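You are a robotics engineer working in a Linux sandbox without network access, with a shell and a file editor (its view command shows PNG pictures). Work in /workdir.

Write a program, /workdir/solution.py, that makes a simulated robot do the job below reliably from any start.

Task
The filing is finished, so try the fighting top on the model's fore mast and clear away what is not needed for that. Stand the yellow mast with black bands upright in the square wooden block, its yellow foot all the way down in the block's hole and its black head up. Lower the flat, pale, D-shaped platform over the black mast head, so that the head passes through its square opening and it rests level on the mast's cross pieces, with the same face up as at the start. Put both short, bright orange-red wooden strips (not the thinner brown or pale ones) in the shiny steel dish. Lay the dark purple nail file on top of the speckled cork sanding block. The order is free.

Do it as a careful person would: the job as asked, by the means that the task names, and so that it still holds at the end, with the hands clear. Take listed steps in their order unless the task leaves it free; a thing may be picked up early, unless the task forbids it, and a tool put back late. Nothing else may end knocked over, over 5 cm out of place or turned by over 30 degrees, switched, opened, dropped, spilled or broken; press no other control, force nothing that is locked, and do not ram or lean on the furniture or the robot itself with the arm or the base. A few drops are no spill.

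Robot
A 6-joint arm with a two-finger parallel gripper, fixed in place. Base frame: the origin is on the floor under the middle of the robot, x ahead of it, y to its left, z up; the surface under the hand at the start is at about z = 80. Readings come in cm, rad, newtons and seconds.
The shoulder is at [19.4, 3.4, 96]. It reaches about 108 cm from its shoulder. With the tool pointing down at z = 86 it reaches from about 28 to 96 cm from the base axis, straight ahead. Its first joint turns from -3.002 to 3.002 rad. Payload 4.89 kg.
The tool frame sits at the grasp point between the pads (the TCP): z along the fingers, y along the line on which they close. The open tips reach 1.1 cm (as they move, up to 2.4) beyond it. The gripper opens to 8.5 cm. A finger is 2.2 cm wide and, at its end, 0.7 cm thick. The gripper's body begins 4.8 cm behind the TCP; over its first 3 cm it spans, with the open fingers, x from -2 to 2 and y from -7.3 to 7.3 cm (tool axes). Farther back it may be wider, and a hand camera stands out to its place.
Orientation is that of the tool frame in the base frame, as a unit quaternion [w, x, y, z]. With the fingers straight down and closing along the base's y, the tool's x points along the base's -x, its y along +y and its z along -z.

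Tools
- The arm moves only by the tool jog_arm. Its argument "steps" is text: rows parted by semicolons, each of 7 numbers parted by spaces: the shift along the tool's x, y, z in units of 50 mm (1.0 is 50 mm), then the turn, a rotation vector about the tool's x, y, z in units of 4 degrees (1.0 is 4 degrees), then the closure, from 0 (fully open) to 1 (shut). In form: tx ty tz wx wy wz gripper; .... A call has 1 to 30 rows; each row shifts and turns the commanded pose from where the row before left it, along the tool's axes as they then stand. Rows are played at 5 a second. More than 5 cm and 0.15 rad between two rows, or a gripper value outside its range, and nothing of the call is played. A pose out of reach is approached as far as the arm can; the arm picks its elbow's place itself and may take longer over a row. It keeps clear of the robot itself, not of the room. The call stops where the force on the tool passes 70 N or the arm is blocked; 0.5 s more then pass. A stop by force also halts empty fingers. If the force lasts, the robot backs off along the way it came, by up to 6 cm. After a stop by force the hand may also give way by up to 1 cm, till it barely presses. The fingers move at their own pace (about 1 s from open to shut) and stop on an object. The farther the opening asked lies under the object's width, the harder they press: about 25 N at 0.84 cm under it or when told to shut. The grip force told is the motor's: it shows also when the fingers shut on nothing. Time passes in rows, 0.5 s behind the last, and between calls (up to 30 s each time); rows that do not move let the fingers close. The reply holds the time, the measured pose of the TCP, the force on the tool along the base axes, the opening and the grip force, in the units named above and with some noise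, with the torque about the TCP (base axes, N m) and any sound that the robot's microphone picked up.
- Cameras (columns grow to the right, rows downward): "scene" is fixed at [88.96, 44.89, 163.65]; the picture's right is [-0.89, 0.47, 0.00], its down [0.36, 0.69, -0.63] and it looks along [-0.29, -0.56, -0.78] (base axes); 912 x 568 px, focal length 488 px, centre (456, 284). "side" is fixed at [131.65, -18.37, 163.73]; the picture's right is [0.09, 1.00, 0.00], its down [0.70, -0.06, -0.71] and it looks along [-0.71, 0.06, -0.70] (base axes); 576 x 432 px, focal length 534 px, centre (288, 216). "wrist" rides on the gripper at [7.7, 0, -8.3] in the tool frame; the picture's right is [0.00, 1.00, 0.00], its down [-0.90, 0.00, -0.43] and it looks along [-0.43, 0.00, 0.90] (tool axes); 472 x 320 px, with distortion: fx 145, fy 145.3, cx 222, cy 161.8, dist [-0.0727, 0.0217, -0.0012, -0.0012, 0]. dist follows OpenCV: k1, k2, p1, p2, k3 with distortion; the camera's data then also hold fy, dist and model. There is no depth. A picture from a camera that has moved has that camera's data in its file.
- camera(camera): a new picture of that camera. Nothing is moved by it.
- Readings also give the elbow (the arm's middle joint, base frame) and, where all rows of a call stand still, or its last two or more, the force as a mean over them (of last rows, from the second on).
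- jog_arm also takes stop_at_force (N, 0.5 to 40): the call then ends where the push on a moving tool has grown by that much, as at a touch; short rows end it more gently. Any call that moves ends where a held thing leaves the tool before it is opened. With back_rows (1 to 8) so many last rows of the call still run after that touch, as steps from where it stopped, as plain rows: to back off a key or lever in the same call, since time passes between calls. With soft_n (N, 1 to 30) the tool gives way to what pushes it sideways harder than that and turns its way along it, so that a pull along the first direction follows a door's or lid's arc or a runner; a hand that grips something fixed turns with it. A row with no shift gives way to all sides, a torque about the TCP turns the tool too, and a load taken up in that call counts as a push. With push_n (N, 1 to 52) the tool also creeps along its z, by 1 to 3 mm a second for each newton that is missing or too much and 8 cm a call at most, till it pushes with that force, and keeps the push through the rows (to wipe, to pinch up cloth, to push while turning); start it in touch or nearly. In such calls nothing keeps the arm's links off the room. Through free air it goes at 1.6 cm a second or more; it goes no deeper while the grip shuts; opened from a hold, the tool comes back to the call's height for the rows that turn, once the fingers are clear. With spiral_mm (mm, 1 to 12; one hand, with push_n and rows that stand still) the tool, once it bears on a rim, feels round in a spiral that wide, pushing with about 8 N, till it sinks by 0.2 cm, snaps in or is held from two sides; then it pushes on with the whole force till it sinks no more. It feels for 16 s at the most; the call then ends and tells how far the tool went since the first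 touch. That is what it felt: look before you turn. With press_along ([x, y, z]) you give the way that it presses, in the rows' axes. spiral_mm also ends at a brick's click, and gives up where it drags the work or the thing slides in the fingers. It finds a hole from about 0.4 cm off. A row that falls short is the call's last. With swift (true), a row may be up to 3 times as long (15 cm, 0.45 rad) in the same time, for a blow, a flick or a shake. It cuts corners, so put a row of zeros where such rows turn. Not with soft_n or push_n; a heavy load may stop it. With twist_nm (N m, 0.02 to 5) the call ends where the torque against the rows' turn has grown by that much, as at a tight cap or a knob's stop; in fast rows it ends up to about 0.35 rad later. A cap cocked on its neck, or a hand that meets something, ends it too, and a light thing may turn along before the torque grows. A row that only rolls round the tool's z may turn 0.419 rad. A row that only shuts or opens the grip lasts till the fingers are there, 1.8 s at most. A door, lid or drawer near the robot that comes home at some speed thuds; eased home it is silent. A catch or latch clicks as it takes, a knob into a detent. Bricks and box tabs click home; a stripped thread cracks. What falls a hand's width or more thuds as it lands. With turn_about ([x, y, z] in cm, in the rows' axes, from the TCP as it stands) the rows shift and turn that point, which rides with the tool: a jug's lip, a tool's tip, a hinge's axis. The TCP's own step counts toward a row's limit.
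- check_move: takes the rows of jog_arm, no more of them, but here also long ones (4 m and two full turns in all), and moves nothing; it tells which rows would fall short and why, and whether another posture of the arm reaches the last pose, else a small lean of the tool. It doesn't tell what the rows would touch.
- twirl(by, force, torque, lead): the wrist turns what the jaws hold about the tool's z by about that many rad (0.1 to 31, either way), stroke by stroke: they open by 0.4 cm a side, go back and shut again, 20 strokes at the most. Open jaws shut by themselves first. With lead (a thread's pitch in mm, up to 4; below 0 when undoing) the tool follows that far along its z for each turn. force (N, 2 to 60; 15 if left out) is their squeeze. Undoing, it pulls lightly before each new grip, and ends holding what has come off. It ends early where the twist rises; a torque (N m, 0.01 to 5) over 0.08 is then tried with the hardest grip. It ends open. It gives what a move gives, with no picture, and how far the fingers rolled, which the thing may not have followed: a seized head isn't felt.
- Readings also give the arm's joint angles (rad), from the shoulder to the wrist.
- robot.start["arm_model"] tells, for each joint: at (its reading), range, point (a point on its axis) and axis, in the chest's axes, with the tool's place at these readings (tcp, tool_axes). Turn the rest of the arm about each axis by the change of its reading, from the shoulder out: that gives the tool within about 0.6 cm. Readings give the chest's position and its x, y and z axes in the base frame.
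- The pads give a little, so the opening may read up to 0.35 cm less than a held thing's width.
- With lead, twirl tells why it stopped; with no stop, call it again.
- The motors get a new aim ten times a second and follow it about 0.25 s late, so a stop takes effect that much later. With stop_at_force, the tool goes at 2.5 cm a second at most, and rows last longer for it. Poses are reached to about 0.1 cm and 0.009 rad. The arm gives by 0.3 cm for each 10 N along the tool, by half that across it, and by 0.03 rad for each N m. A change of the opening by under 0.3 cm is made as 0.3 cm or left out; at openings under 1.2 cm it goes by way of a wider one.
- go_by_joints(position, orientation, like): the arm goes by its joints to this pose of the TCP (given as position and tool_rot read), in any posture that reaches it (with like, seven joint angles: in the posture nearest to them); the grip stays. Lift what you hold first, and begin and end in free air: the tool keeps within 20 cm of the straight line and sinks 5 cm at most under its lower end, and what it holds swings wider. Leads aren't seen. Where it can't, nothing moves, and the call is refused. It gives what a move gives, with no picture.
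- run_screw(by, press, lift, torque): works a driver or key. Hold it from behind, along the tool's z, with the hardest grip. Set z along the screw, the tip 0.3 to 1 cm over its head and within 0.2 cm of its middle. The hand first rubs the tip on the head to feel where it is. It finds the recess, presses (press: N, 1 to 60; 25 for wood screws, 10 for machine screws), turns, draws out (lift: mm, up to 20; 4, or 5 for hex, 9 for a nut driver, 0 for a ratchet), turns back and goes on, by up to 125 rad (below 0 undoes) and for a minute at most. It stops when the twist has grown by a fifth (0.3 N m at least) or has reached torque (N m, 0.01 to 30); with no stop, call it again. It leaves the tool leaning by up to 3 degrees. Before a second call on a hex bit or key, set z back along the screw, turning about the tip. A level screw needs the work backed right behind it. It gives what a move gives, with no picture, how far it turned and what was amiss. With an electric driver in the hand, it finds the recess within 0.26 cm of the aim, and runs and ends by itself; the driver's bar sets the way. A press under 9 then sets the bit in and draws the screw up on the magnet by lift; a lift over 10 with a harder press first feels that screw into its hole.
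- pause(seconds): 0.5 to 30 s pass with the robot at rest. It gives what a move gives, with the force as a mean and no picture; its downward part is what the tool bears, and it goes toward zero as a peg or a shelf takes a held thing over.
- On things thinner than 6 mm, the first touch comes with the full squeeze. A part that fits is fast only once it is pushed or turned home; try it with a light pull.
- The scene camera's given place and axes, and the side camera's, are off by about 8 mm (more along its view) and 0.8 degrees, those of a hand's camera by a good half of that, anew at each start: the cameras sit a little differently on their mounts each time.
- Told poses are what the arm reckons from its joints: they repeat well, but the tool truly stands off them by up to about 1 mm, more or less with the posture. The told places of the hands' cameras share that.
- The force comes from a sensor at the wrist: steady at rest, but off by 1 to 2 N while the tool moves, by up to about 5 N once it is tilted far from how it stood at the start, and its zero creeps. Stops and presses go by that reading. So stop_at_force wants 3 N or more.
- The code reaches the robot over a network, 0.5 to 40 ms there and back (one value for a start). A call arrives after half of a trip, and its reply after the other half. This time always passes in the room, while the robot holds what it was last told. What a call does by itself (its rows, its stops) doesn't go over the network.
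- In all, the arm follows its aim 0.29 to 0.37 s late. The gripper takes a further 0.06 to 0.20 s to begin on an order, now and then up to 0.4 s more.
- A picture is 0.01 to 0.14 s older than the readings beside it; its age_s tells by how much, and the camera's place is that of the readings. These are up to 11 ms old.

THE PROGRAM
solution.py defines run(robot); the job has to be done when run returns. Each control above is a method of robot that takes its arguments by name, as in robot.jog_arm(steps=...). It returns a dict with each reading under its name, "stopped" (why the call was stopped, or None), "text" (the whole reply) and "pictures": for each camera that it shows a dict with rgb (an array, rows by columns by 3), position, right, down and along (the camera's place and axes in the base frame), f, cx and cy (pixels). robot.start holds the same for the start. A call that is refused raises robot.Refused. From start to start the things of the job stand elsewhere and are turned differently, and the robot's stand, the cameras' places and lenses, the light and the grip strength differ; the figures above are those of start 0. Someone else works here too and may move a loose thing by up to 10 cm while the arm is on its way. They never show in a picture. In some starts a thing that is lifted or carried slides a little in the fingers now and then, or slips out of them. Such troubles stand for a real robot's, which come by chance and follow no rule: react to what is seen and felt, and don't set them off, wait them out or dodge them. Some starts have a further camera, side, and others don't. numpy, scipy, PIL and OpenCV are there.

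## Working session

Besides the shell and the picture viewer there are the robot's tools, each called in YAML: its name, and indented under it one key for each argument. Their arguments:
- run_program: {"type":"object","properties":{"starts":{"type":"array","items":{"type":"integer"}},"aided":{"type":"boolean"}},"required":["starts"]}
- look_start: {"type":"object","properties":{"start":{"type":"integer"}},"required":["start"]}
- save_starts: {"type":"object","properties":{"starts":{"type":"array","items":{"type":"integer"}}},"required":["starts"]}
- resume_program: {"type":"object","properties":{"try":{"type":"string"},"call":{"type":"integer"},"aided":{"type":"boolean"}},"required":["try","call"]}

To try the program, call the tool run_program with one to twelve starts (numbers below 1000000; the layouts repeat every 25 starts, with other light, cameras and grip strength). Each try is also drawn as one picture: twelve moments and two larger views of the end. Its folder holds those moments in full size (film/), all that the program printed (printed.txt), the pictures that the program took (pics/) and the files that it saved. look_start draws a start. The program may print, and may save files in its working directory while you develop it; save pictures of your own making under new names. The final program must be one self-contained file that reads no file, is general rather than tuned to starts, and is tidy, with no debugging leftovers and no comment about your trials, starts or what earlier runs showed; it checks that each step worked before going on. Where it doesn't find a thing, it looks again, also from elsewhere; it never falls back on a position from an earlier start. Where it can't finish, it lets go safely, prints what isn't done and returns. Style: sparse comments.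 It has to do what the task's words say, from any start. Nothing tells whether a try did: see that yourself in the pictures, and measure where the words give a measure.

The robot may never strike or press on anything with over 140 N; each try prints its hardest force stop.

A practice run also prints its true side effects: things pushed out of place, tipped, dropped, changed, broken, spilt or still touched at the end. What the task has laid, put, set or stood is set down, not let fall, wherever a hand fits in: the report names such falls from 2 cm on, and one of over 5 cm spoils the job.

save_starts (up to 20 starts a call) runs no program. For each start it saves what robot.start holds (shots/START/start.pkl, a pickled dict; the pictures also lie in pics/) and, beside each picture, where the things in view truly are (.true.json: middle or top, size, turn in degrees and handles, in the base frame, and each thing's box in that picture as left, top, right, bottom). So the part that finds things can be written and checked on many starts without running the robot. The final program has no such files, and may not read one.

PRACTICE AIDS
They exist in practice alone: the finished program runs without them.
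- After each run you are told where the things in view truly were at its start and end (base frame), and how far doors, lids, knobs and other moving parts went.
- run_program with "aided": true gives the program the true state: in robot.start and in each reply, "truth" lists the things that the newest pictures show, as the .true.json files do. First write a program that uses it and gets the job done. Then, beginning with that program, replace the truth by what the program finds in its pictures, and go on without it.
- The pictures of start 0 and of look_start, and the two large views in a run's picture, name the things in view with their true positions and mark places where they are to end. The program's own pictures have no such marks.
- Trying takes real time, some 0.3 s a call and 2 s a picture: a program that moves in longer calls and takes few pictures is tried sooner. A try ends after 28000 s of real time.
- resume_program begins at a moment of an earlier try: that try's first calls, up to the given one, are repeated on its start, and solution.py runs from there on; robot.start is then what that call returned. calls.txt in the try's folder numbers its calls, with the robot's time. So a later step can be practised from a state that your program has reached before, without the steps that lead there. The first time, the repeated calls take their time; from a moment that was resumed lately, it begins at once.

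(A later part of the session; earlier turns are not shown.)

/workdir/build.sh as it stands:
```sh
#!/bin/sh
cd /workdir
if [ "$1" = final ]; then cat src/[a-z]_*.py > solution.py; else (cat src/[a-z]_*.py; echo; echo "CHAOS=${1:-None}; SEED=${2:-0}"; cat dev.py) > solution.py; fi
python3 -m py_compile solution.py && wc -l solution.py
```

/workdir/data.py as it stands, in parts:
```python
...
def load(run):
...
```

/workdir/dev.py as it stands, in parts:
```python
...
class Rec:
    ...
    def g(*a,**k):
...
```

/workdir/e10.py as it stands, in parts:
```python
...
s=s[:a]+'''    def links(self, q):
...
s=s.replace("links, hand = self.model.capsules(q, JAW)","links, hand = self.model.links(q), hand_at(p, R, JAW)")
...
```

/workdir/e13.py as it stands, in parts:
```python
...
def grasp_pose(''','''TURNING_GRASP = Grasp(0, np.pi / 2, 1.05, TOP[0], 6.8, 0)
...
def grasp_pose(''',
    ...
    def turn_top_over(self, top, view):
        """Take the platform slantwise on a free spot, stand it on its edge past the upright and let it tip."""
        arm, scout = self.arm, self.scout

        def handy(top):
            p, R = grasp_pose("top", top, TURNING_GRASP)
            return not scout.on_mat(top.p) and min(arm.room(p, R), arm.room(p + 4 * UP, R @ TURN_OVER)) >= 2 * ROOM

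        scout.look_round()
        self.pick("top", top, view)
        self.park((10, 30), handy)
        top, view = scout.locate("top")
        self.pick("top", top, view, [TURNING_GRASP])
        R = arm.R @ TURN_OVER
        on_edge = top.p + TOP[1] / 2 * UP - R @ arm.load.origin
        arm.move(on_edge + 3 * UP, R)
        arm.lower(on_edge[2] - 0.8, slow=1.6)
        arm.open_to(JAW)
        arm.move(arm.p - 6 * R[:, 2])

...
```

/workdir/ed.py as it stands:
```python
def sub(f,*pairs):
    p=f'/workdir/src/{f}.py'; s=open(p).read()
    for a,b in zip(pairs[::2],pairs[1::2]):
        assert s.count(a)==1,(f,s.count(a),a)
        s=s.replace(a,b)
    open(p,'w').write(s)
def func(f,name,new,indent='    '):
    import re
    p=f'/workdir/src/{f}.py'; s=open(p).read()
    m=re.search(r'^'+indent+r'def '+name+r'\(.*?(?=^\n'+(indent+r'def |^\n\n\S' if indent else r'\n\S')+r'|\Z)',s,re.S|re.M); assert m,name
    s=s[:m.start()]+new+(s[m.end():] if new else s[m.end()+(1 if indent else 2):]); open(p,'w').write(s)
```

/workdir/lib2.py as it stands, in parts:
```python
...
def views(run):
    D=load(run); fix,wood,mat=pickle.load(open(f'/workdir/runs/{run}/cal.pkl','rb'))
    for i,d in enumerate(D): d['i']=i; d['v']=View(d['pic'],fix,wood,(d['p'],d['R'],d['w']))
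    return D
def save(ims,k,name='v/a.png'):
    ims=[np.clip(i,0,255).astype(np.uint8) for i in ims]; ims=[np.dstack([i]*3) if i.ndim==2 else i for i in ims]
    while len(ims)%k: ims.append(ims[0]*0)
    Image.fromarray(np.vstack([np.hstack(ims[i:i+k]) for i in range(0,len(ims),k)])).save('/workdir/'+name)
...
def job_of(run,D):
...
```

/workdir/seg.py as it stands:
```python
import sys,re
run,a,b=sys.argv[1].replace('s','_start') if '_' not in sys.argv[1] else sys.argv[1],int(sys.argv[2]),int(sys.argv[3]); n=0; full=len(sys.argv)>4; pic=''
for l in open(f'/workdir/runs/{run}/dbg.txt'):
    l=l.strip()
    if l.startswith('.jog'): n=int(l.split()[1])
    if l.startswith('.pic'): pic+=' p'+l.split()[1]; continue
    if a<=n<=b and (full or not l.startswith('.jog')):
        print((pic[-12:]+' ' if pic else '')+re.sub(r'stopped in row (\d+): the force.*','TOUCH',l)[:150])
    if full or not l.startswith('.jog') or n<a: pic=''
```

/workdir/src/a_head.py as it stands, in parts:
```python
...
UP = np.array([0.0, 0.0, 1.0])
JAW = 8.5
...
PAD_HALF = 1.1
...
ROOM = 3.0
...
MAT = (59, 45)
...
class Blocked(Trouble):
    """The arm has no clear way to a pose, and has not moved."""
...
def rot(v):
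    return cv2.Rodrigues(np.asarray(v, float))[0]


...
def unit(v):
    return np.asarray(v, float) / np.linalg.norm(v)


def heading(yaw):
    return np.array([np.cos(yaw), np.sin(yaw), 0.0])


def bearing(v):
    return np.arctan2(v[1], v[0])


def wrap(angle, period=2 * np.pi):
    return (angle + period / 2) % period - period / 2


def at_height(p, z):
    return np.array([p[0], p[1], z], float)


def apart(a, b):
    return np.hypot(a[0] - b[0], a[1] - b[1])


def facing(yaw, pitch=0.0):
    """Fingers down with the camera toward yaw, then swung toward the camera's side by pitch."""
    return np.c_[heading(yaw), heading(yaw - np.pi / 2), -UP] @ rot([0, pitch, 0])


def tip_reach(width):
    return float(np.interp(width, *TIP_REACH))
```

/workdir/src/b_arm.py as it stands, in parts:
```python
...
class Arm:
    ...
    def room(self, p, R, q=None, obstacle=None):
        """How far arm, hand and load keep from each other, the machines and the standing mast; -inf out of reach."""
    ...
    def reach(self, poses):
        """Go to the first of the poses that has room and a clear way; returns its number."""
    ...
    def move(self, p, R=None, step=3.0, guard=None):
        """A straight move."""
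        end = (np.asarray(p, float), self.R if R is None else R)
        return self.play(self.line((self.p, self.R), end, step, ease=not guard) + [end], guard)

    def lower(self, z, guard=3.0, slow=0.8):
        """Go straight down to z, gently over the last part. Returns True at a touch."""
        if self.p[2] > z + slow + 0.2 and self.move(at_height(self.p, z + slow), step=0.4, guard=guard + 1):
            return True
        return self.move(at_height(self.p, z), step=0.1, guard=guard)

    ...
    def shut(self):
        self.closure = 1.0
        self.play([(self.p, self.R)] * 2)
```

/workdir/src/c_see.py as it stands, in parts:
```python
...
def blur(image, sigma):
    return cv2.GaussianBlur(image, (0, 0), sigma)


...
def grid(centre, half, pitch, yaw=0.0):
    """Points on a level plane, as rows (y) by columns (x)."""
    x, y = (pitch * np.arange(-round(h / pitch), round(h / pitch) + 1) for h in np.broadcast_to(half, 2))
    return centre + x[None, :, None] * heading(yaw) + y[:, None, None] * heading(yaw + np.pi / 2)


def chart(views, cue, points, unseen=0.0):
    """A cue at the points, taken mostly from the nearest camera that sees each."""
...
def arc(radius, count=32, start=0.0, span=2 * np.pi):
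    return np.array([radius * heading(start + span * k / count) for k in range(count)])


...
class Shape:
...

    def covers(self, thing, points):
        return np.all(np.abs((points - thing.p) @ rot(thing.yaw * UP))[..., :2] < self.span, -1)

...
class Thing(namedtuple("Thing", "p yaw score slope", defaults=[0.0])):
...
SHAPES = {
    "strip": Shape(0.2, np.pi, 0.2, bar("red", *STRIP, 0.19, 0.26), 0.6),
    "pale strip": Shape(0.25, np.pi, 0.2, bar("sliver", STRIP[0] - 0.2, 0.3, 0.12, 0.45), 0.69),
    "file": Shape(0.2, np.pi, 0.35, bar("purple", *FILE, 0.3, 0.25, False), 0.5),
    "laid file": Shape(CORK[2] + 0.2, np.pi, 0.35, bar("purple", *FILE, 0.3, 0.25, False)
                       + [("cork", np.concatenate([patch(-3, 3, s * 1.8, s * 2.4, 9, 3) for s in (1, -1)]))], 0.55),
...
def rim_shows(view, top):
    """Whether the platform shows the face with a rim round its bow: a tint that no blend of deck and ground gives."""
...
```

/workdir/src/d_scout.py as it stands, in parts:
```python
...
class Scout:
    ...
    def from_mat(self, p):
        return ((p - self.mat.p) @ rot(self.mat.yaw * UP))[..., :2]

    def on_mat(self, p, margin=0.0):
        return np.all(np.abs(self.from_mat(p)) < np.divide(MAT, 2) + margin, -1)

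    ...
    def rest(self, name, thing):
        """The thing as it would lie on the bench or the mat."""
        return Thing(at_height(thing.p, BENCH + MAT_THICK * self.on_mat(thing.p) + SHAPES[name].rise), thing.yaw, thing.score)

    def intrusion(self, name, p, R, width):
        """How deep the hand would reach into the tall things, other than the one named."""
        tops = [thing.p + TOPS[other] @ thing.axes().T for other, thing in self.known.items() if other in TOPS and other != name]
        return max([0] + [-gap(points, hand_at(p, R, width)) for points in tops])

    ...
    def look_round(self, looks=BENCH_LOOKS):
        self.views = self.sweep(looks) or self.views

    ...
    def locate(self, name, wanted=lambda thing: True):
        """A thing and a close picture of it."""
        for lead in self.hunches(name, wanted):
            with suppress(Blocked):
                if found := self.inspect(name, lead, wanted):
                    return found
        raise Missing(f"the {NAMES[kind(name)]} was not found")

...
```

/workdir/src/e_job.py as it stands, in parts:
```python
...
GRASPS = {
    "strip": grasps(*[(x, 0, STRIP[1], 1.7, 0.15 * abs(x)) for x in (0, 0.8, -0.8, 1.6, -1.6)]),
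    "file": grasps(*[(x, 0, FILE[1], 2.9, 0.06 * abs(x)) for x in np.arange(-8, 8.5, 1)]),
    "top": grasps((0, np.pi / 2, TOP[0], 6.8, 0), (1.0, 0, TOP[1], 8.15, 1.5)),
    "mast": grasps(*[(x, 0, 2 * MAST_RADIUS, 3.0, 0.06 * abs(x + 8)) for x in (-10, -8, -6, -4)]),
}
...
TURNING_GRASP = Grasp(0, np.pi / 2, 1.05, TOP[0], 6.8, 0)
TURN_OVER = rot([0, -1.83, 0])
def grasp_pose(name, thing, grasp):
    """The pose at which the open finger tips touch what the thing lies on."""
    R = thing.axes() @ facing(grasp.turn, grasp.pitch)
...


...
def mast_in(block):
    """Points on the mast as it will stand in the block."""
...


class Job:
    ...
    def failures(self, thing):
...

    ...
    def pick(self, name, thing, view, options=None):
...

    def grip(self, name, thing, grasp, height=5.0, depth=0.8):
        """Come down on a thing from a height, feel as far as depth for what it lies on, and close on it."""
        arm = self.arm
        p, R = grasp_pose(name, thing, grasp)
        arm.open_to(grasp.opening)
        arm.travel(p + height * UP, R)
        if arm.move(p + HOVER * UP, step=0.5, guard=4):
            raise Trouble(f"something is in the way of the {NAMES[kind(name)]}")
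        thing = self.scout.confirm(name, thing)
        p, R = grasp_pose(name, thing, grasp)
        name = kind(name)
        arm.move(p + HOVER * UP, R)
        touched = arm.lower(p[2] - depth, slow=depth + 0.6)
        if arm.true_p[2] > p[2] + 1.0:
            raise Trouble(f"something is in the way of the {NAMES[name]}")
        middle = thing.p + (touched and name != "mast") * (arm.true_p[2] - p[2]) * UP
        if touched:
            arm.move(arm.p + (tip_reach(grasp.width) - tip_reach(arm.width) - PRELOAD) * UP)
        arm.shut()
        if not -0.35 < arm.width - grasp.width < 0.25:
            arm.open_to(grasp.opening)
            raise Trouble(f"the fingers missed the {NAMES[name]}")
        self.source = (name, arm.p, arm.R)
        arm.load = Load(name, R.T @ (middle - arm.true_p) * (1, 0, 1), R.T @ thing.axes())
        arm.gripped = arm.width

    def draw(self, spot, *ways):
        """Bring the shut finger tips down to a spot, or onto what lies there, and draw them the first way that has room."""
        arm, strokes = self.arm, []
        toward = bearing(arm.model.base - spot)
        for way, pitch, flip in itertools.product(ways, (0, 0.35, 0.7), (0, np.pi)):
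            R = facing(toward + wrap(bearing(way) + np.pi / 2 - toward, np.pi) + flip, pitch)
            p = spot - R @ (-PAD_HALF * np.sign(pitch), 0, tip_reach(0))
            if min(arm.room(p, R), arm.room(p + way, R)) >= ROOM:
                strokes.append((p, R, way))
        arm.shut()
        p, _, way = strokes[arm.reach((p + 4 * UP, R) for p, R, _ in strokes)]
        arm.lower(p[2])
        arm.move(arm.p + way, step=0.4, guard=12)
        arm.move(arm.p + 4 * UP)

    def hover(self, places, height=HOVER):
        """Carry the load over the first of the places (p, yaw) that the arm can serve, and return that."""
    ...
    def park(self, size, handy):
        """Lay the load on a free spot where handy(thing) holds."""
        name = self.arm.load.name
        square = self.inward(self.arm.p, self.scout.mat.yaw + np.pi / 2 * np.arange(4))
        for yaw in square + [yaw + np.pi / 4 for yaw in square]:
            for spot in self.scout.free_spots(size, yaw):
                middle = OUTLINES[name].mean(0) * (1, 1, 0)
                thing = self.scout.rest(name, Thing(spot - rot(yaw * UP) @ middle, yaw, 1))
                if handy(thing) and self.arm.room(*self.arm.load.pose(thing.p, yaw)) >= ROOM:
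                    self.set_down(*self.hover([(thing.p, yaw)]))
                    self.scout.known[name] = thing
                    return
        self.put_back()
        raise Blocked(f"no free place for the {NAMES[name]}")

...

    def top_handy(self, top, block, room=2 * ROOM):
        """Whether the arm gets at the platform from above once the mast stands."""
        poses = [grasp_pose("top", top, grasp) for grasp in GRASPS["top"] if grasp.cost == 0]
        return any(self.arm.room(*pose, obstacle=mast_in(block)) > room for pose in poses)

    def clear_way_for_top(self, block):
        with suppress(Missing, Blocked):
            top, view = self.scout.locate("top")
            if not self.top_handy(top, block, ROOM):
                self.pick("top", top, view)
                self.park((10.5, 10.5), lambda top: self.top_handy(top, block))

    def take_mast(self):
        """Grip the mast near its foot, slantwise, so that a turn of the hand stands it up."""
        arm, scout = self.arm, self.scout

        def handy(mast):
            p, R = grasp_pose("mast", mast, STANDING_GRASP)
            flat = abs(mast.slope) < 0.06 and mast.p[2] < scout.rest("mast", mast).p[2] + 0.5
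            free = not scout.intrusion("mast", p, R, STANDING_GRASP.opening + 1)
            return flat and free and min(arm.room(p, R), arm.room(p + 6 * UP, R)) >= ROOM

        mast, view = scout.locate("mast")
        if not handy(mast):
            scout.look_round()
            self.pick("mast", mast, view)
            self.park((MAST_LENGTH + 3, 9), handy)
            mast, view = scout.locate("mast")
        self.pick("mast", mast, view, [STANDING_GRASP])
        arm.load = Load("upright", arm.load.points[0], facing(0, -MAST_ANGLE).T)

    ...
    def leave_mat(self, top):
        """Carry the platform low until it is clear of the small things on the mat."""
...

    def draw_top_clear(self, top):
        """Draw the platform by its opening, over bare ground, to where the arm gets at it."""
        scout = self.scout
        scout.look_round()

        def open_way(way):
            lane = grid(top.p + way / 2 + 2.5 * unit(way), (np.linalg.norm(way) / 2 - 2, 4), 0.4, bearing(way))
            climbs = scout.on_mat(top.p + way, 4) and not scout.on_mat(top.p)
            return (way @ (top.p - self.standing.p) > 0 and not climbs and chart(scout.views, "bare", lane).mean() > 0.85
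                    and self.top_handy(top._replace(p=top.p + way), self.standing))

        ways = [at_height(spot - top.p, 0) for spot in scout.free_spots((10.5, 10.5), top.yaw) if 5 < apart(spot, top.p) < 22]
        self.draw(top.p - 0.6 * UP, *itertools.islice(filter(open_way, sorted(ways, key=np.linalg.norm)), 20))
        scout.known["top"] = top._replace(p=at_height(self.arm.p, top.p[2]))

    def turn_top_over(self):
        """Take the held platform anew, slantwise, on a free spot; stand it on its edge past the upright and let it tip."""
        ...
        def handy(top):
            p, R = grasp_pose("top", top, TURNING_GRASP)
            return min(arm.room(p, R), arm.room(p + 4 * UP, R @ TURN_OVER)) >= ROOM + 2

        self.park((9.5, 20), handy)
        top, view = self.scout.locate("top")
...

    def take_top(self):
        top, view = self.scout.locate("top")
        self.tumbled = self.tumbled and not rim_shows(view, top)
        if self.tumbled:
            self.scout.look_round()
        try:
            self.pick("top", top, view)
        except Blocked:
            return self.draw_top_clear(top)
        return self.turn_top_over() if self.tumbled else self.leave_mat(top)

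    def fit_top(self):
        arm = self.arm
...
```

```bash
cd /workdir && python3 seg.py 025s5 311 322 f | cut -c1-130; echo; python3 seg.py 025s1 395 412 f | cut -c1-130 | grep -A8 set_down; echo;  grep -A7 "> set_down" runs/023_start5/dbg.txt | tail -8 | cut -c1-130; tail -5 runs/025_start5/calls.txt | cut -c1-200
```

```text
.jog 311 20  t 567.1 [49.75, -28.21, 115.98] F [-0.3, -1.2, 0.1] w 5.63
 p75 ~held top err [-0.01 -0.02  0.08] tilt 0 yaw 45.0
> set_down  #312 t567
.jog 313 2  t 568.2 [49.71, -28.1, 116.0] F [-0.4, -1.4, 0.0] w 5.63
.jog 314 22 4.0 t 573.3 [49.7, -28.1, 107.81] F [-0.1, -1.8, -0.1] w 5.63
.jog 315 16 3.0 t 575.8 [49.72, -28.07, 107.21] F [-0.1, -2.0, 0.3] w 5.63 TOUCH
.jog 316 1  t 576.8 [49.72, -28.07, 107.21] F [-0.1, -1.7, 0.2] w 6.51
.jog 317 6  t 578.6 [49.63, -28.08, 115.98] F [0.0, -1.4, 0.0] w 6.51
.jog 318 2  t 579.7 [49.65, -28.09, 118.0] F [-0.5, -1.4, -0.6] w 6.51
= fit_top  False
.jog 319 1  t 580.9 [49.65, -28.09, 117.99] F [-0.1, -1.6, -0.6] w 8.51
.jog 320 1  t 581.7 [49.65, -28.09, 118.0] F [-0.5, -1.5, -0.4] w 8.51
.jog 321 10  t 584.4 [52.79, -30.4, 116.82] F [-0.4, 0.1, -0.1] w 8.51
 p76 ~MOVED top [ 49.5 -27.9 105.2] 45.0 0
= top_on_mast  [ 49.59 -27.88 105.2 ] 45.1 s0.81
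= top_fitted  True

> set_down  #400 t701
.jog 401 2  t 702.1 [43.05, -27.5, 115.73] F [-0.6, -0.7, -0.9] w 7.35
.jog 402 22 4.0 t 707.2 [43.0, -27.51, 107.51] F [-0.5, -0.8, -0.6] w 7.35
.jog 403 16 3.0 t 709.7 [43.0, -27.52, 106.89] F [-0.1, -0.4, 0.6] w 7.35 TOUCH
.jog 404 1  t 710.8 [43.0, -27.52, 106.89] F [0.0, -0.6, 0.0] w 8.32
.jog 405 6  t 712.8 [43.01, -27.51, 115.75] F [0.0, -0.9, -0.8] w 8.32
.jog 406 2  t 713.9 [42.95, -27.55, 117.69] F [-0.5, -0.8, -0.6] w 8.32
= fit_top  False
.jog 407 1  t 714.8 [42.95, -27.55, 117.69] F [-0.5, -1.0, -0.7] w 8.32

 > set_down  #200 t368
  .jog 201 2  t 369.5 [49.91, -28.42, 114.5] F [0.0, -1.5, -0.2] w 5.63 
  .jog 202 18 4.0 t 373.7 [49.92, -28.43, 107.9] F [-0.8, -1.3, 0.0] w 5.63 
  .jog 203 16 3.0 t 376.4 [49.93, -28.4, 107.23] F [0.0, -1.0, 0.4] w 5.63 stopped in row 10: the force on the tool changed by as 
  .jog 204 1  t 377.6 [49.93, -28.4, 107.23] F [-0.4, -1.4, 0.2] w 6.51 
  .jog 205 6  t 379.4 [49.93, -28.4, 114.5] F [-0.2, -1.5, -0.5] w 6.51 
 .jog 206 2  t 380.4 [49.87, -28.38, 117.46] F [-0.3, -1.6, -0.6] w 6.51 
.jog 207 1  t 381.7 [49.84, -28.41, 117.53] F [-0.5, -1.7, -0.7] w 8.51 
333 604.7 s camera
334 605.6 s jog_arm
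335 606.5 s jog_arm
336 607.3 s jog_arm
337 607.3 s camera
```

```bash
cd /workdir && cp solution.py sol_dev_keep.py && printf 'def run(robot):\n    robot.pause(seconds=2)\n' > solution.py && sed -n 244,252p runs/025_start5/calls.txt
```

```text
244 448.4 s jog_arm
245 450.4 s jog_arm
246 453.7 s jog_arm
247 455.1 s jog_arm
248 456.9 s jog_arm
249 457.8 s jog_arm
250 458.6 s jog_arm
251 465.4 s jog_arm
252 467.4 s jog_arm
```

resume_program:
  try: "025_start5"
  call: 268

```text
start 5: the program ran to its end; ended at 492 s after 1 calls; force stops 0; side effects: fighting top is still touched; picture: runs/026_start5/film.png
truly, at the start (base frame, cm): fore mast middle [68.7, -4.8, 81.8], turned 45.0 degrees; mast block socket top [49.5, -28.3, 80.8], turned -135.0 degrees; fighting top middle [83.3, -27.1, 80.5], turned -131.0 degrees; mast crosstrees top [62.1, -11.5, 82.6], turned 45.0 degrees; notched trestletree middle [71.9, -52.2, 80.5], turned -84.0 degrees; parts dish top [27.6, -35.6, 81.0], turned 56.0 degrees; notched trestletree middle [71.1, -26.7, 80.5], turned 82.0 degrees; nail file middle [87.0, -23.5, 80.5], turned -57.0 degrees; sanding block middle [80.7, 20.0, 81.5], turned -139.0 degrees
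truly, at the end (base frame, cm): fore mast middle [49.6, -28.1, 95.5], turned -136.0 degrees; mast block socket top [49.6, -28.1, 80.8], turned -136.0 degrees; fighting top middle [64.9, -17.2, 80.2], turned -91.0 degrees; mast crosstrees top [49.6, -28.2, 105.0], turned -136.0 degrees; notched trestletree middle [28.7, -34.9, 81.1], turned -60.0 degrees; parts dish top [27.6, -35.6, 81.0], turned 56.0 degrees; notched trestletree middle [26.5, -35.7, 81.1], turned 120.0 degrees; nail file middle [80.8, 20.5, 83.2], turned 40.0 degrees; sanding block middle [80.7, 20.0, 81.5], turned -139.0 degrees; walnut batten middle [76.3, -28.5, 80.4], turned -174.0 degrees; mast holding block middle [49.6, -28.1, 82.1], turned -136.0 degrees; pin vice middle [85.7, -16.3, 81.0], turned -67.0 degrees; empty zip bag middle [76.1, -36.5, 80.4], its own corners [[79.9, -29.6, 80.4], [67.7, -35.3, 80.4], [71.7, -43.7, 80.4], [83.9, -37.9, 80.4]], 100% lying open; glue tube middle [88.7, -17.1, 80.7], turned 174.0 degrees; black bottle cap middle [89.4, -22.2, 80.7], turned -135.0 degrees; paper scrap middle [91.5, -21.0, 80.4], its own corners [[90.5, -18.4, 80.3], [87.5, -22.0, 80.3], [93.5, -24.5, 80.4], [94.3, -20.9, 80.6]], 100% lying open
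truly, parts that move: drill switch turns from -12 (shut) to 12 (open) degrees: -12 at the start, -12 to -12 on the way, -12 at the end; drill quill slides from 0 (shut) to 30 (open) mm: -0 at the start, -0 to -0 on the way, -0 at the end; drill chuck turns from 0 (shut) to 360 (open) degrees: 0 at the start, 0 to 0 on the way, 0 at the end
```

resume_program:
  try: "025_start5"
  call: 249

```text
start 5: the program ran to its end; ended at 460 s after 1 calls; force stops 0; side effects: none; picture: runs/027_start5/film.png
truly, at the start (base frame, cm): fore mast middle [68.7, -4.8, 81.8], turned 45.0 degrees; mast block socket top [49.5, -28.3, 80.8], turned -135.0 degrees; fighting top middle [83.3, -27.1, 80.5], turned -131.0 degrees; mast crosstrees top [62.1, -11.5, 82.6], turned 45.0 degrees; notched trestletree middle [71.9, -52.2, 80.5], turned -84.0 degrees; parts dish top [27.6, -35.6, 81.0], turned 56.0 degrees; notched trestletree middle [71.1, -26.7, 80.5], turned 82.0 degrees; nail file middle [87.0, -23.5, 80.5], turned -57.0 degrees; sanding block middle [80.7, 20.0, 81.5], turned -139.0 degrees
truly, at the end (base frame, cm): fore mast middle [49.6, -28.1, 95.5], turned -136.0 degrees; mast block socket top [49.6, -28.1, 80.8], turned -136.0 degrees; fighting top middle [64.9, -17.3, 80.2], turned -91.0 degrees; mast crosstrees top [49.6, -28.2, 105.0], turned -136.0 degrees; notched trestletree middle [28.7, -34.9, 81.1], turned -60.0 degrees; parts dish top [27.6, -35.6, 81.0], turned 56.0 degrees; notched trestletree middle [26.5, -35.7, 81.1], turned 120.0 degrees; nail file middle [80.8, 20.5, 83.2], turned 40.0 degrees; sanding block middle [80.7, 20.0, 81.5], turned -139.0 degrees; walnut batten middle [76.3, -28.5, 80.4],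 turned -174.0 degrees; pin vice middle [85.7, -16.3, 81.0], turned -67.0 degrees; mast holding block middle [49.6, -28.1, 82.1], turned -136.0 degrees; glue tube middle [88.7, -17.1, 80.7], turned 174.0 degrees; empty zip bag middle [76.1, -36.5, 80.4], its own corners [[79.9, -29.6, 80.4], [67.7, -35.3, 80.4], [71.7, -43.7, 80.4], [83.9, -37.9, 80.4]], 100% lying open; black bottle cap middle [89.4, -22.2, 80.7], turned -135.0 degrees; paper scrap middle [91.5, -21.0, 80.4], its own corners [[90.5, -18.4, 80.3], [87.5, -22.0, 80.3], [93.5, -24.5, 80.4], [94.3, -20.9, 80.6]], 100% lying open
truly, parts that move: drill switch turns from -12 (shut) to 12 (open) degrees: -12 at the start, -12 to -12 on the way, -12 at the end; drill quill slides from 0 (shut) to 30 (open) mm: -0 at the start, -0 to -0 on the way, -0 at the end; drill chuck turns from 0 (shut) to 360 (open) degrees: 0 at the start, 0 to 0 on the way, 0 at the end
```

resume_program:
  try: "025_start5"
  call: 312

```text
start 5: the program ran to its end; ended at 570 s after 1 calls; force stops 0; side effects: fighting top is still touched; fighting top was dropped, not set down; picture: runs/028_start5/film.png
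truly, at the start (base frame, cm): fore mast middle [68.7, -4.8, 81.8], turned 45.0 degrees; mast block socket top [49.5, -28.3, 80.8], turned -135.0 degrees; fighting top middle [83.3, -27.1, 80.5], turned -131.0 degrees; mast crosstrees top [62.1, -11.5, 82.6], turned 45.0 degrees; notched trestletree middle [71.9, -52.2, 80.5], turned -84.0 degrees; parts dish top [27.6, -35.6, 81.0], turned 56.0 degrees; notched trestletree middle [71.1, -26.7, 80.5], turned 82.0 degrees; nail file middle [87.0, -23.5, 80.5], turned -57.0 degrees; sanding block middle [80.7, 20.0, 81.5], turned -139.0 degrees
truly, at the end (base frame, cm): fore mast middle [49.6, -28.2, 95.5], turned -137.0 degrees; mast block socket top [49.6, -28.1, 80.8], turned -136.0 degrees; fighting top middle [49.5, -28.0, 113.9], turned 45.0 degrees; mast crosstrees top [49.6, -28.1, 105.0], turned -137.0 degrees; notched trestletree middle [28.7, -34.9, 81.1], turned -60.0 degrees; parts dish top [27.6, -35.6, 81.0], turned 56.0 degrees; notched trestletree middle [26.5, -35.7, 81.1], turned 120.0 degrees; nail file middle [80.8, 20.5, 83.2], turned 40.0 degrees; sanding block middle [80.7, 20.0, 81.5], turned -139.0 degrees; mast holding block middle [49.6, -28.1, 82.1], turned -136.0 degrees; steel parts dish middle [27.6, -35.6, 81.5], turned 56.0 degrees; walnut batten middle [76.3, -28.5, 80.4], turned -174.0 degrees; empty zip bag middle [76.1, -36.5, 80.4], its own corners [[79.9, -29.6, 80.4], [67.7, -35.3, 80.4], [71.7, -43.7, 80.4], [83.9, -37.9, 80.4]], 100% lying open
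truly, parts that move: drill switch turns from -12 (shut) to 12 (open) degrees: -12 at the start, -12 to -12 on the way, -12 at the end; drill quill slides from 0 (shut) to 30 (open) mm: -0 at the start, -0 to -0 on the way, -0 at the end; drill chuck turns from 0 (shut) to 360 (open) degrees: 0 at the start, 0 to 0 on the way, 0 at the end
```

```bash
cd /workdir && cat > t56.py <<'E'
from lib2 import *
run='025_start12'; D=views(run); job=job_of(run,D); s=job.scout; arm=job.arm
block=Thing(np.array([42.4,-28.3,84.2]),np.radians(-135),1); arm.obstacle=mast_in(block); s.known['block']=block
out=bearing(block.p-arm.model.base)
for r in (7,9,12,16,20,24):
    line=[]
    for a in range(0,360,30):
        spot=at_height(block.p+r*heading(out+np.radians(a)),80); best=[]
        for pitch in (0,0.35,0.7,1.0):
            b=-9
            for yaw in np.arange(12)*np.pi/6:
                R=facing(yaw,pitch); p=spot-R@(-PAD_HALF*np.sign(pitch),0,tip_reach(0))
                if not s.intrusion('top',p,R,0): b=max(b,min(arm.room(p,R),arm.room(p+4*UP,R)))
            best.append(b)
        line.append('%2.0f/%2.0f/%2.0f'%(max(best[:2]),best[2],best[3]))
    print(r,' | '.join(line))
E
python3 -W ignore t56.py
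```

```text
7 -1/ 4/ 6 | -1/ 3/ 3 |  1/ 2/ 2 |  1/ 4/ 4 |  2/ 4/ 7 |  2/ 4/ 6 |  2/ 4/ 3 |  1/ 4/ 7 |  2/ 4/ 7 |  2/ 4/ 7 |  2/ 4/ 7 |  0/ 4/ 7
9  0/ 5/ 7 | -1/ 4/ 5 |  2/ 3/ 3 |  3/ 5/ 6 |  3/ 5/ 7 |  4/ 6/ 7 |  4/ 4/ 5 |  3/ 5/ 6 |  4/ 6/ 8 |  4/ 5/ 8 |  4/ 5/ 7 |  1/ 6/ 7
12  2/ 8/ 7 |  1/ 6/ 6 |  3/ 6/ 6 |  6/ 8/ 7 |  6/ 8/ 9 |  6/ 8/ 7 |  6/ 7/ 6 |  6/ 8/ 9 |  6/ 8/11 |  6/ 8/10 |  5/ 8/ 8 |  3/ 8/ 7
16  5/11/ 6 |  3/ 7/ 9 |  1/ 8/ 8 |  8/10/10 | 10/11/ 9 | 10/ 8/ 8 | 10/ 9/ 8 | 10/11/10 |  9/12/15 |  9/11/14 |  7/11/10 |  6/ 8/10
20  8/ 9/ 7 |  3/ 7/ 8 |  4/ 8/10 |  8/13/11 | 12/13/10 | 12/ 8/10 | 12/ 8/10 | 12/14/14 | 13/15/11 | 12/15/12 | 11/13/14 | 10/10/11
24  9/ 8/ 8 |  3/ 6/ 8 |  7/ 8/11 | 10/12/12 | 16/11/ 9 | 16/ 7/ 7 |  7/ 7/10 | 16/13/12 | 16/16/12 | 15/17/15 | 10/12/15 |  9/ 9/10
```

```bash
cd /workdir && cat > e19.py <<'E'
from ed import *
func('e_job','draw','''    def draw(self, spot, *ways):
        """Bring the shut finger tips down to a spot, or onto what lies there, and draw them the first way that has room."""
        arm, strokes = self.arm, []
        toward = bearing(arm.model.base - spot)
        for way, pitch, turn in itertools.product(ways, (0, 0.35, 0.7, 1.0), (0, 4, 1, 7, 3, 5, 2, 6)):
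            R = facing(toward + wrap(bearing(way) + np.pi / 2 - toward, np.pi) + turn * np.pi / 4, pitch)
            p = spot - R @ (-PAD_HALF * np.sign(pitch), 0, tip_reach(0))
            if len(strokes) < 12 and not self.scout.intrusion("dish", p, R, 0) and all(
                    arm.room(p + share * way, R) >= ROOM for share in (0, 0.3, 0.6, 1)):
                strokes.append((p, R, way))
        arm.shut()
        p, _, way = strokes[arm.reach((p + 4 * UP, R) for p, R, _ in strokes)]
        arm.lower(p[2])
        arm.move(arm.p + way, step=0.4, guard=12)
        arm.move(arm.p + 4 * UP)
''')
func('d_scout','free_spots','''    def bare(self, points, vacated=None):
        """Whether the points lie on bare mat or bench, or where the platform has just been."""
        bare = blur(chart(self.views, "bare", points), 1.0) > 0.7
        return bare | SHAPES["top"].covers(vacated, points, 1.2) if vacated else bare

    def free_spots(self, size, yaw, vacated=None):
        """Places where a rectangle lies wholly on bare ground, the nearest to the hand first."""
        points = grid(self.mat.p, 55, 0.5, yaw)
        along, toward = np.moveaxis(self.from_mat(points), -1, 0)
        near = (np.abs(along) < MAT[0] / 2 + 5) & (-MAT[1] / 2 < toward) & (toward < MAT[1] / 2 + 22)
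        free = cv2.erode(np.uint8(near & self.bare(points, vacated)), np.ones((int(2 * size[1]), int(2 * size[0]))))
        return sorted(points[::3, ::3][free[::3, ::3] > 0], key=lambda p: apart(p, self.arm.p))
''')
sub('c_see','''    def covers(self, thing, points):
        return np.all(np.abs((points - thing.p) @ rot(thing.yaw * UP))[..., :2] < self.span, -1)''','''    def covers(self, thing, points, margin=0.0):
        return np.all(np.abs((points - thing.p) @ rot(thing.yaw * UP))[..., :2] < self.span + margin, -1)''')
sub('e_job','''            for spot in self.scout.free_spots(size, yaw):
''','''            for spot in self.scout.free_spots(size, yaw, vacated):
''','''        name = self.arm.load.name
        square =''','''        name = self.arm.load.name
        vacated = self.scout.known["top"] if name == "top" else None
        square =''')
E
python3 -W ignore e19.py; cat > t57.py <<'E'
from lib2 import *
import time
def sweepviews(D,tag): 
    I=[d['i'] for d in D if d['tag'].endswith(tag)]; I=[i for k,i in enumerate(I) if i-I[0]==k]; print(I); return [D[i]['v'] for i in I]
run='025_start1'; D=views(run); job=job_of(run,D); s=job.scout; arm=job.arm
print(sorted({d['tag'] for d in D}))
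s.views=sweepviews(D,'fit_top/sweep')
block=Thing(np.array([42.4,-28.3,84.2]),np.radians(-135),1); arm.obstacle=mast_in(block)
top=Thing(np.array([58.7,-13.3,80.2]),np.radians(47),1)
for k in range(8):
    yaw=s.mat.yaw+k*np.pi/4; r=[]
    for spot in s.free_spots((9.5,20),yaw,top):
        t=s.rest('top',Thing(spot,yaw,1)); p,R=grasp_pose('top',t,TURNING_GRASP)
        r.append(min(arm.room(p, R), arm.room(p + 4 * UP, R @ TURN_OVER)))
    print(k,len(r),(np.array(r)>5).sum(),(np.array(r)>3.5).sum())
pts=grid(s.mat.p,60,0.25,s.mat.yaw); save([s.bare(pts,top)*200.],1)
E
python3 -W ignore t57.py
```

```text
['clear_strip/confirm dish', 'clear_strip/inspect strip', 'clear_strip/pick strip/grip strip/confirm strip', 'file_laid', 'fit_top', 'fit_top/find_head', 'fit_top/inspect top', 'fit_top/pick top/grip top/confirm top', 'fit_top/sweep', 'fit_top/top_on_mast', 'lay_file/confirm cork', 'lay_file/inspect cork', 'lay_file/inspect file', 'lay_file/pick file/grip file/confirm file', 'mast_stands/find_head', 'mast_stands/top_on_mast', 'stand_mast/come_to_block', 'stand_mast/inspect block', 'stand_mast/inspect top', 'stand_mast/seat_mast', 'stand_mast/sight_foot', 'stand_mast/take_mast/inspect mast', 'stand_mast/take_mast/pick mast/grip mast/confirm mast', 'strips_cleared/inspect dish', 'sweep', 'top_fitted/top_on_mast']
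[45, 46, 47, 48, 49]
0 21 0 0
1 7 0 0
2 120 0 0
3 2 0 0
4 35 6 6
5 7 0 0
6 119 5 14
7 0 0 0
```

View /workdir/v/a.png

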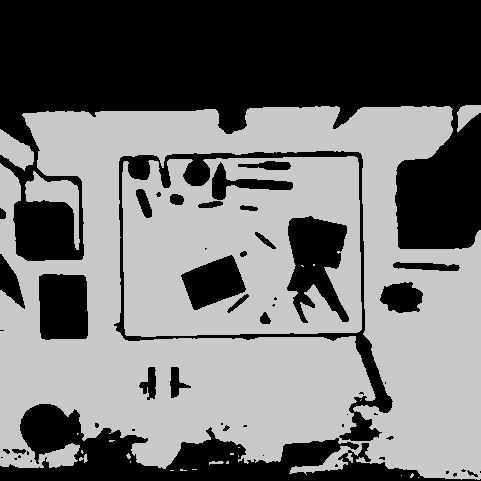

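```bash
cd /workdir && cat > e20.py <<'E'
from ed import *
sub('d_scout','''        bare = blur(chart(self.views, "bare", points), 1.0) > 0.7
        return bare | SHAPES["top"].covers(vacated, points, 1.2) if vacated else bare
''','''        bare = blur(chart(self.views, "bare", points), 1.0) > 0.7
        if vacated:
            bare |= SHAPES["top"].covers(vacated, points, 1.2)
        return bare & ~SHAPES["block"].covers(self.known["block"], points, 0.8)
''')
func('e_job','draw_top_clear','''    def draw_top_clear(self, top):
        """Draw the platform by its opening, over bare ground, to where the arm gets at it."""
        scout = self.scout

        def open_way(way):
            goal = top.p + way
            lane = grid(top.p + way / 2, (np.linalg.norm(way) / 2 + 3.5, 3.5), 0.4, bearing(way))
            climbs = scout.on_mat(goal, 4.5) and not scout.on_mat(top.p, 1)
            return (way @ (top.p - self.standing.p) > 0 and not climbs and scout.bare(lane, top).mean() > 0.9
                    and self.top_handy(top._replace(p=goal), self.standing, ROOM + 1.5, 1.5))

        ways = (way for length in (4, 7, 10, 14, 18) for way in arc(length, 24))
        self.draw(top.p - 0.6 * UP, *itertools.islice(filter(open_way, ways), 12))
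        scout.known["top"] = top._replace(p=at_height(self.arm.p, top.p[2]))
''')
func('e_job','top_handy','''    def top_handy(self, top, block, room=2 * ROOM, cost=0.0):
        """Whether the arm gets at the platform, by a grasp of that cost or less, once the mast stands."""
        poses = (grasp_pose("top", top, grasp) for grasp in GRASPS["top"] if grasp.cost <= cost)
        return any(all(self.arm.room(p + z * UP, R, obstacle=mast_in(block)) > room for z in (0, 6)) for p, R in poses)
''')
sub('e_job','''            return min(arm.room(p, R), arm.room(p + 4 * UP, R @ TURN_OVER)) >= ROOM + 2

        self.park((9.5, 20), handy)''','''            poses = (p, R), (p + 3 * UP, R @ TURN_OVER)
            return scout.from_mat(top.p)[1] > 10 and all(
                arm.room(*pose) > ROOM + 1.5 and not scout.intrusion("top", *pose, JAW) for pose in poses)

        self.park((9.5, 16), handy)''','''        arm = self.arm

        def handy(top):''','''        arm, scout = self.arm, self.scout

        def handy(top):''','''        top, view = self.scout.locate("top")
        self.pick("top", top, view, [TURNING_GRASP])''','''        top, view = scout.locate("top")
        self.pick("top", top, view, [TURNING_GRASP])''','''        except Blocked:
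            return self.draw_top_clear(top)''','''        except Blocked:
            self.scout.look_round()
            return self.draw_top_clear(top)''')
E
python3 -W ignore e20.py; cat > t57.py <<'E'
from lib2 import *
import time
def sweepviews(D,tag): 
    I=[d['i'] for d in D if d['tag'].endswith(tag)]; I=[i for k,i in enumerate(I) if i-I[0]==k]; return [D[i]['v'] for i in I]
for run,bp in (('025_start12',(42.4,-28.3)),('024_start5',(49.5,-28.3))):
  D=views(run); job=job_of(run,D); s=job.scout; arm=job.arm
  s.views=sweepviews(D,'clear/sweep')
  block=Thing(np.array([*bp,84.2]),np.radians(-135),1); arm.obstacle=mast_in(block); job.standing=s.known['block']=block
  got=[]
  arm.shut=lambda:None
  def reach(poses):
    got.append(list(poses)); raise Blocked('x')
  arm.reach=reach
  out=bearing(block.p-arm.model.base); g=np.random.default_rng(0)
  for r in (7.5,10,13,16,20):
    line=[]
    for a in range(0,360,40):
        top=s.rest('top',Thing(block.p+r*heading(out+np.radians(a)),g.uniform(0,6.3),1))
        if job.top_handy(top,block,ROOM,9): line.append(' ok '); continue
        t=time.time()
        with suppress(Blocked): job.draw_top_clear(top)
        line.append('%2d/%.0f'%(len(got[-1]),time.time()-t))
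    print(r,' '.join(line))
E
python3 -W ignore t57.py
```

```text
7.5  ok   0/1 12/0  ok  12/0 12/1  ok   ok   ok 
10  ok   ok   ok   ok   ok   ok   ok   ok   ok 
13  ok  12/0  ok   ok   ok   ok   ok   ok   ok 
16  ok  12/1  ok   ok   ok   ok   ok   ok   ok 
20  ok   ok   ok   ok   ok   ok   ok   ok   ok 
7.5  ok   0/1 12/0  ok  12/0 12/0  ok   ok   ok 
10  ok   ok   ok   ok   ok   ok   ok   ok   ok 
13  ok  12/0  ok   ok   ok   ok   ok   ok   ok 
16  ok  12/1  ok   ok   ok   ok   ok   ok   ok 
20  ok   ok   ok   ok   ok   ok   ok   ok   ok 
```

```bash
cd /workdir && cat > e21.py <<'E'
from ed import *
func('e_job','take_top','''    def take_top(self):
        top, view = self.scout.locate("top")
        self.tumbled = self.tumbled and not rim_shows(view, top)
        hemmed = len(self.failures(top)) >= 2 or not self.top_handy(top, self.standing, ROOM, np.inf)
        if hemmed or self.tumbled:
            self.scout.look_round()
        if hemmed:
            self.failed = []
            return self.draw_top_clear(top)
        self.pick("top", top, view)
        return self.turn_top_over() if self.tumbled else self.leave_mat(top)
''')
sub('e_job','''            return (way @ (top.p - self.standing.p) > 0 and not climbs and scout.bare(lane, top).mean() > 0.9
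                    and self.top_handy(top._replace(p=goal), self.standing, ROOM + 1.5, 1.5))
''','''            nears = apart(top.p + unit(way), self.standing.p) < min(apart(top.p, self.standing.p), 14)
            return (not (climbs or nears) and scout.bare(lane, top).mean() > 0.9
                    and self.top_handy(top._replace(p=goal), self.standing, ROOM + 1.5, 1.5))
''')
E
python3 -W ignore e21.py; python3 -W ignore t57.py; ./build.sh "dict(top=(1,-6,-1))" 5
```

```text
7.5  ok   0/1 12/0  ok  12/1 12/1  ok   ok   ok 
10  ok   ok   ok   ok   ok   ok   ok   ok   ok 
13  ok  12/0  ok   ok   ok   ok   ok   ok   ok 
16  ok  12/1  ok   ok   ok   ok   ok   ok   ok 
20  ok   ok   ok   ok   ok   ok   ok   ok   ok 
7.5  ok   0/1 12/0  ok  12/0 12/0  ok   ok   ok 
10  ok   ok   ok   ok   ok   ok   ok   ok   ok 
13  ok  12/0  ok   ok   ok   ok   ok   ok   ok 
16  ok  12/1  ok   ok   ok   ok   ok   ok   ok 
20  ok   ok   ok   ok   ok   ok   ok   ok   ok 
1749 solution.py
```

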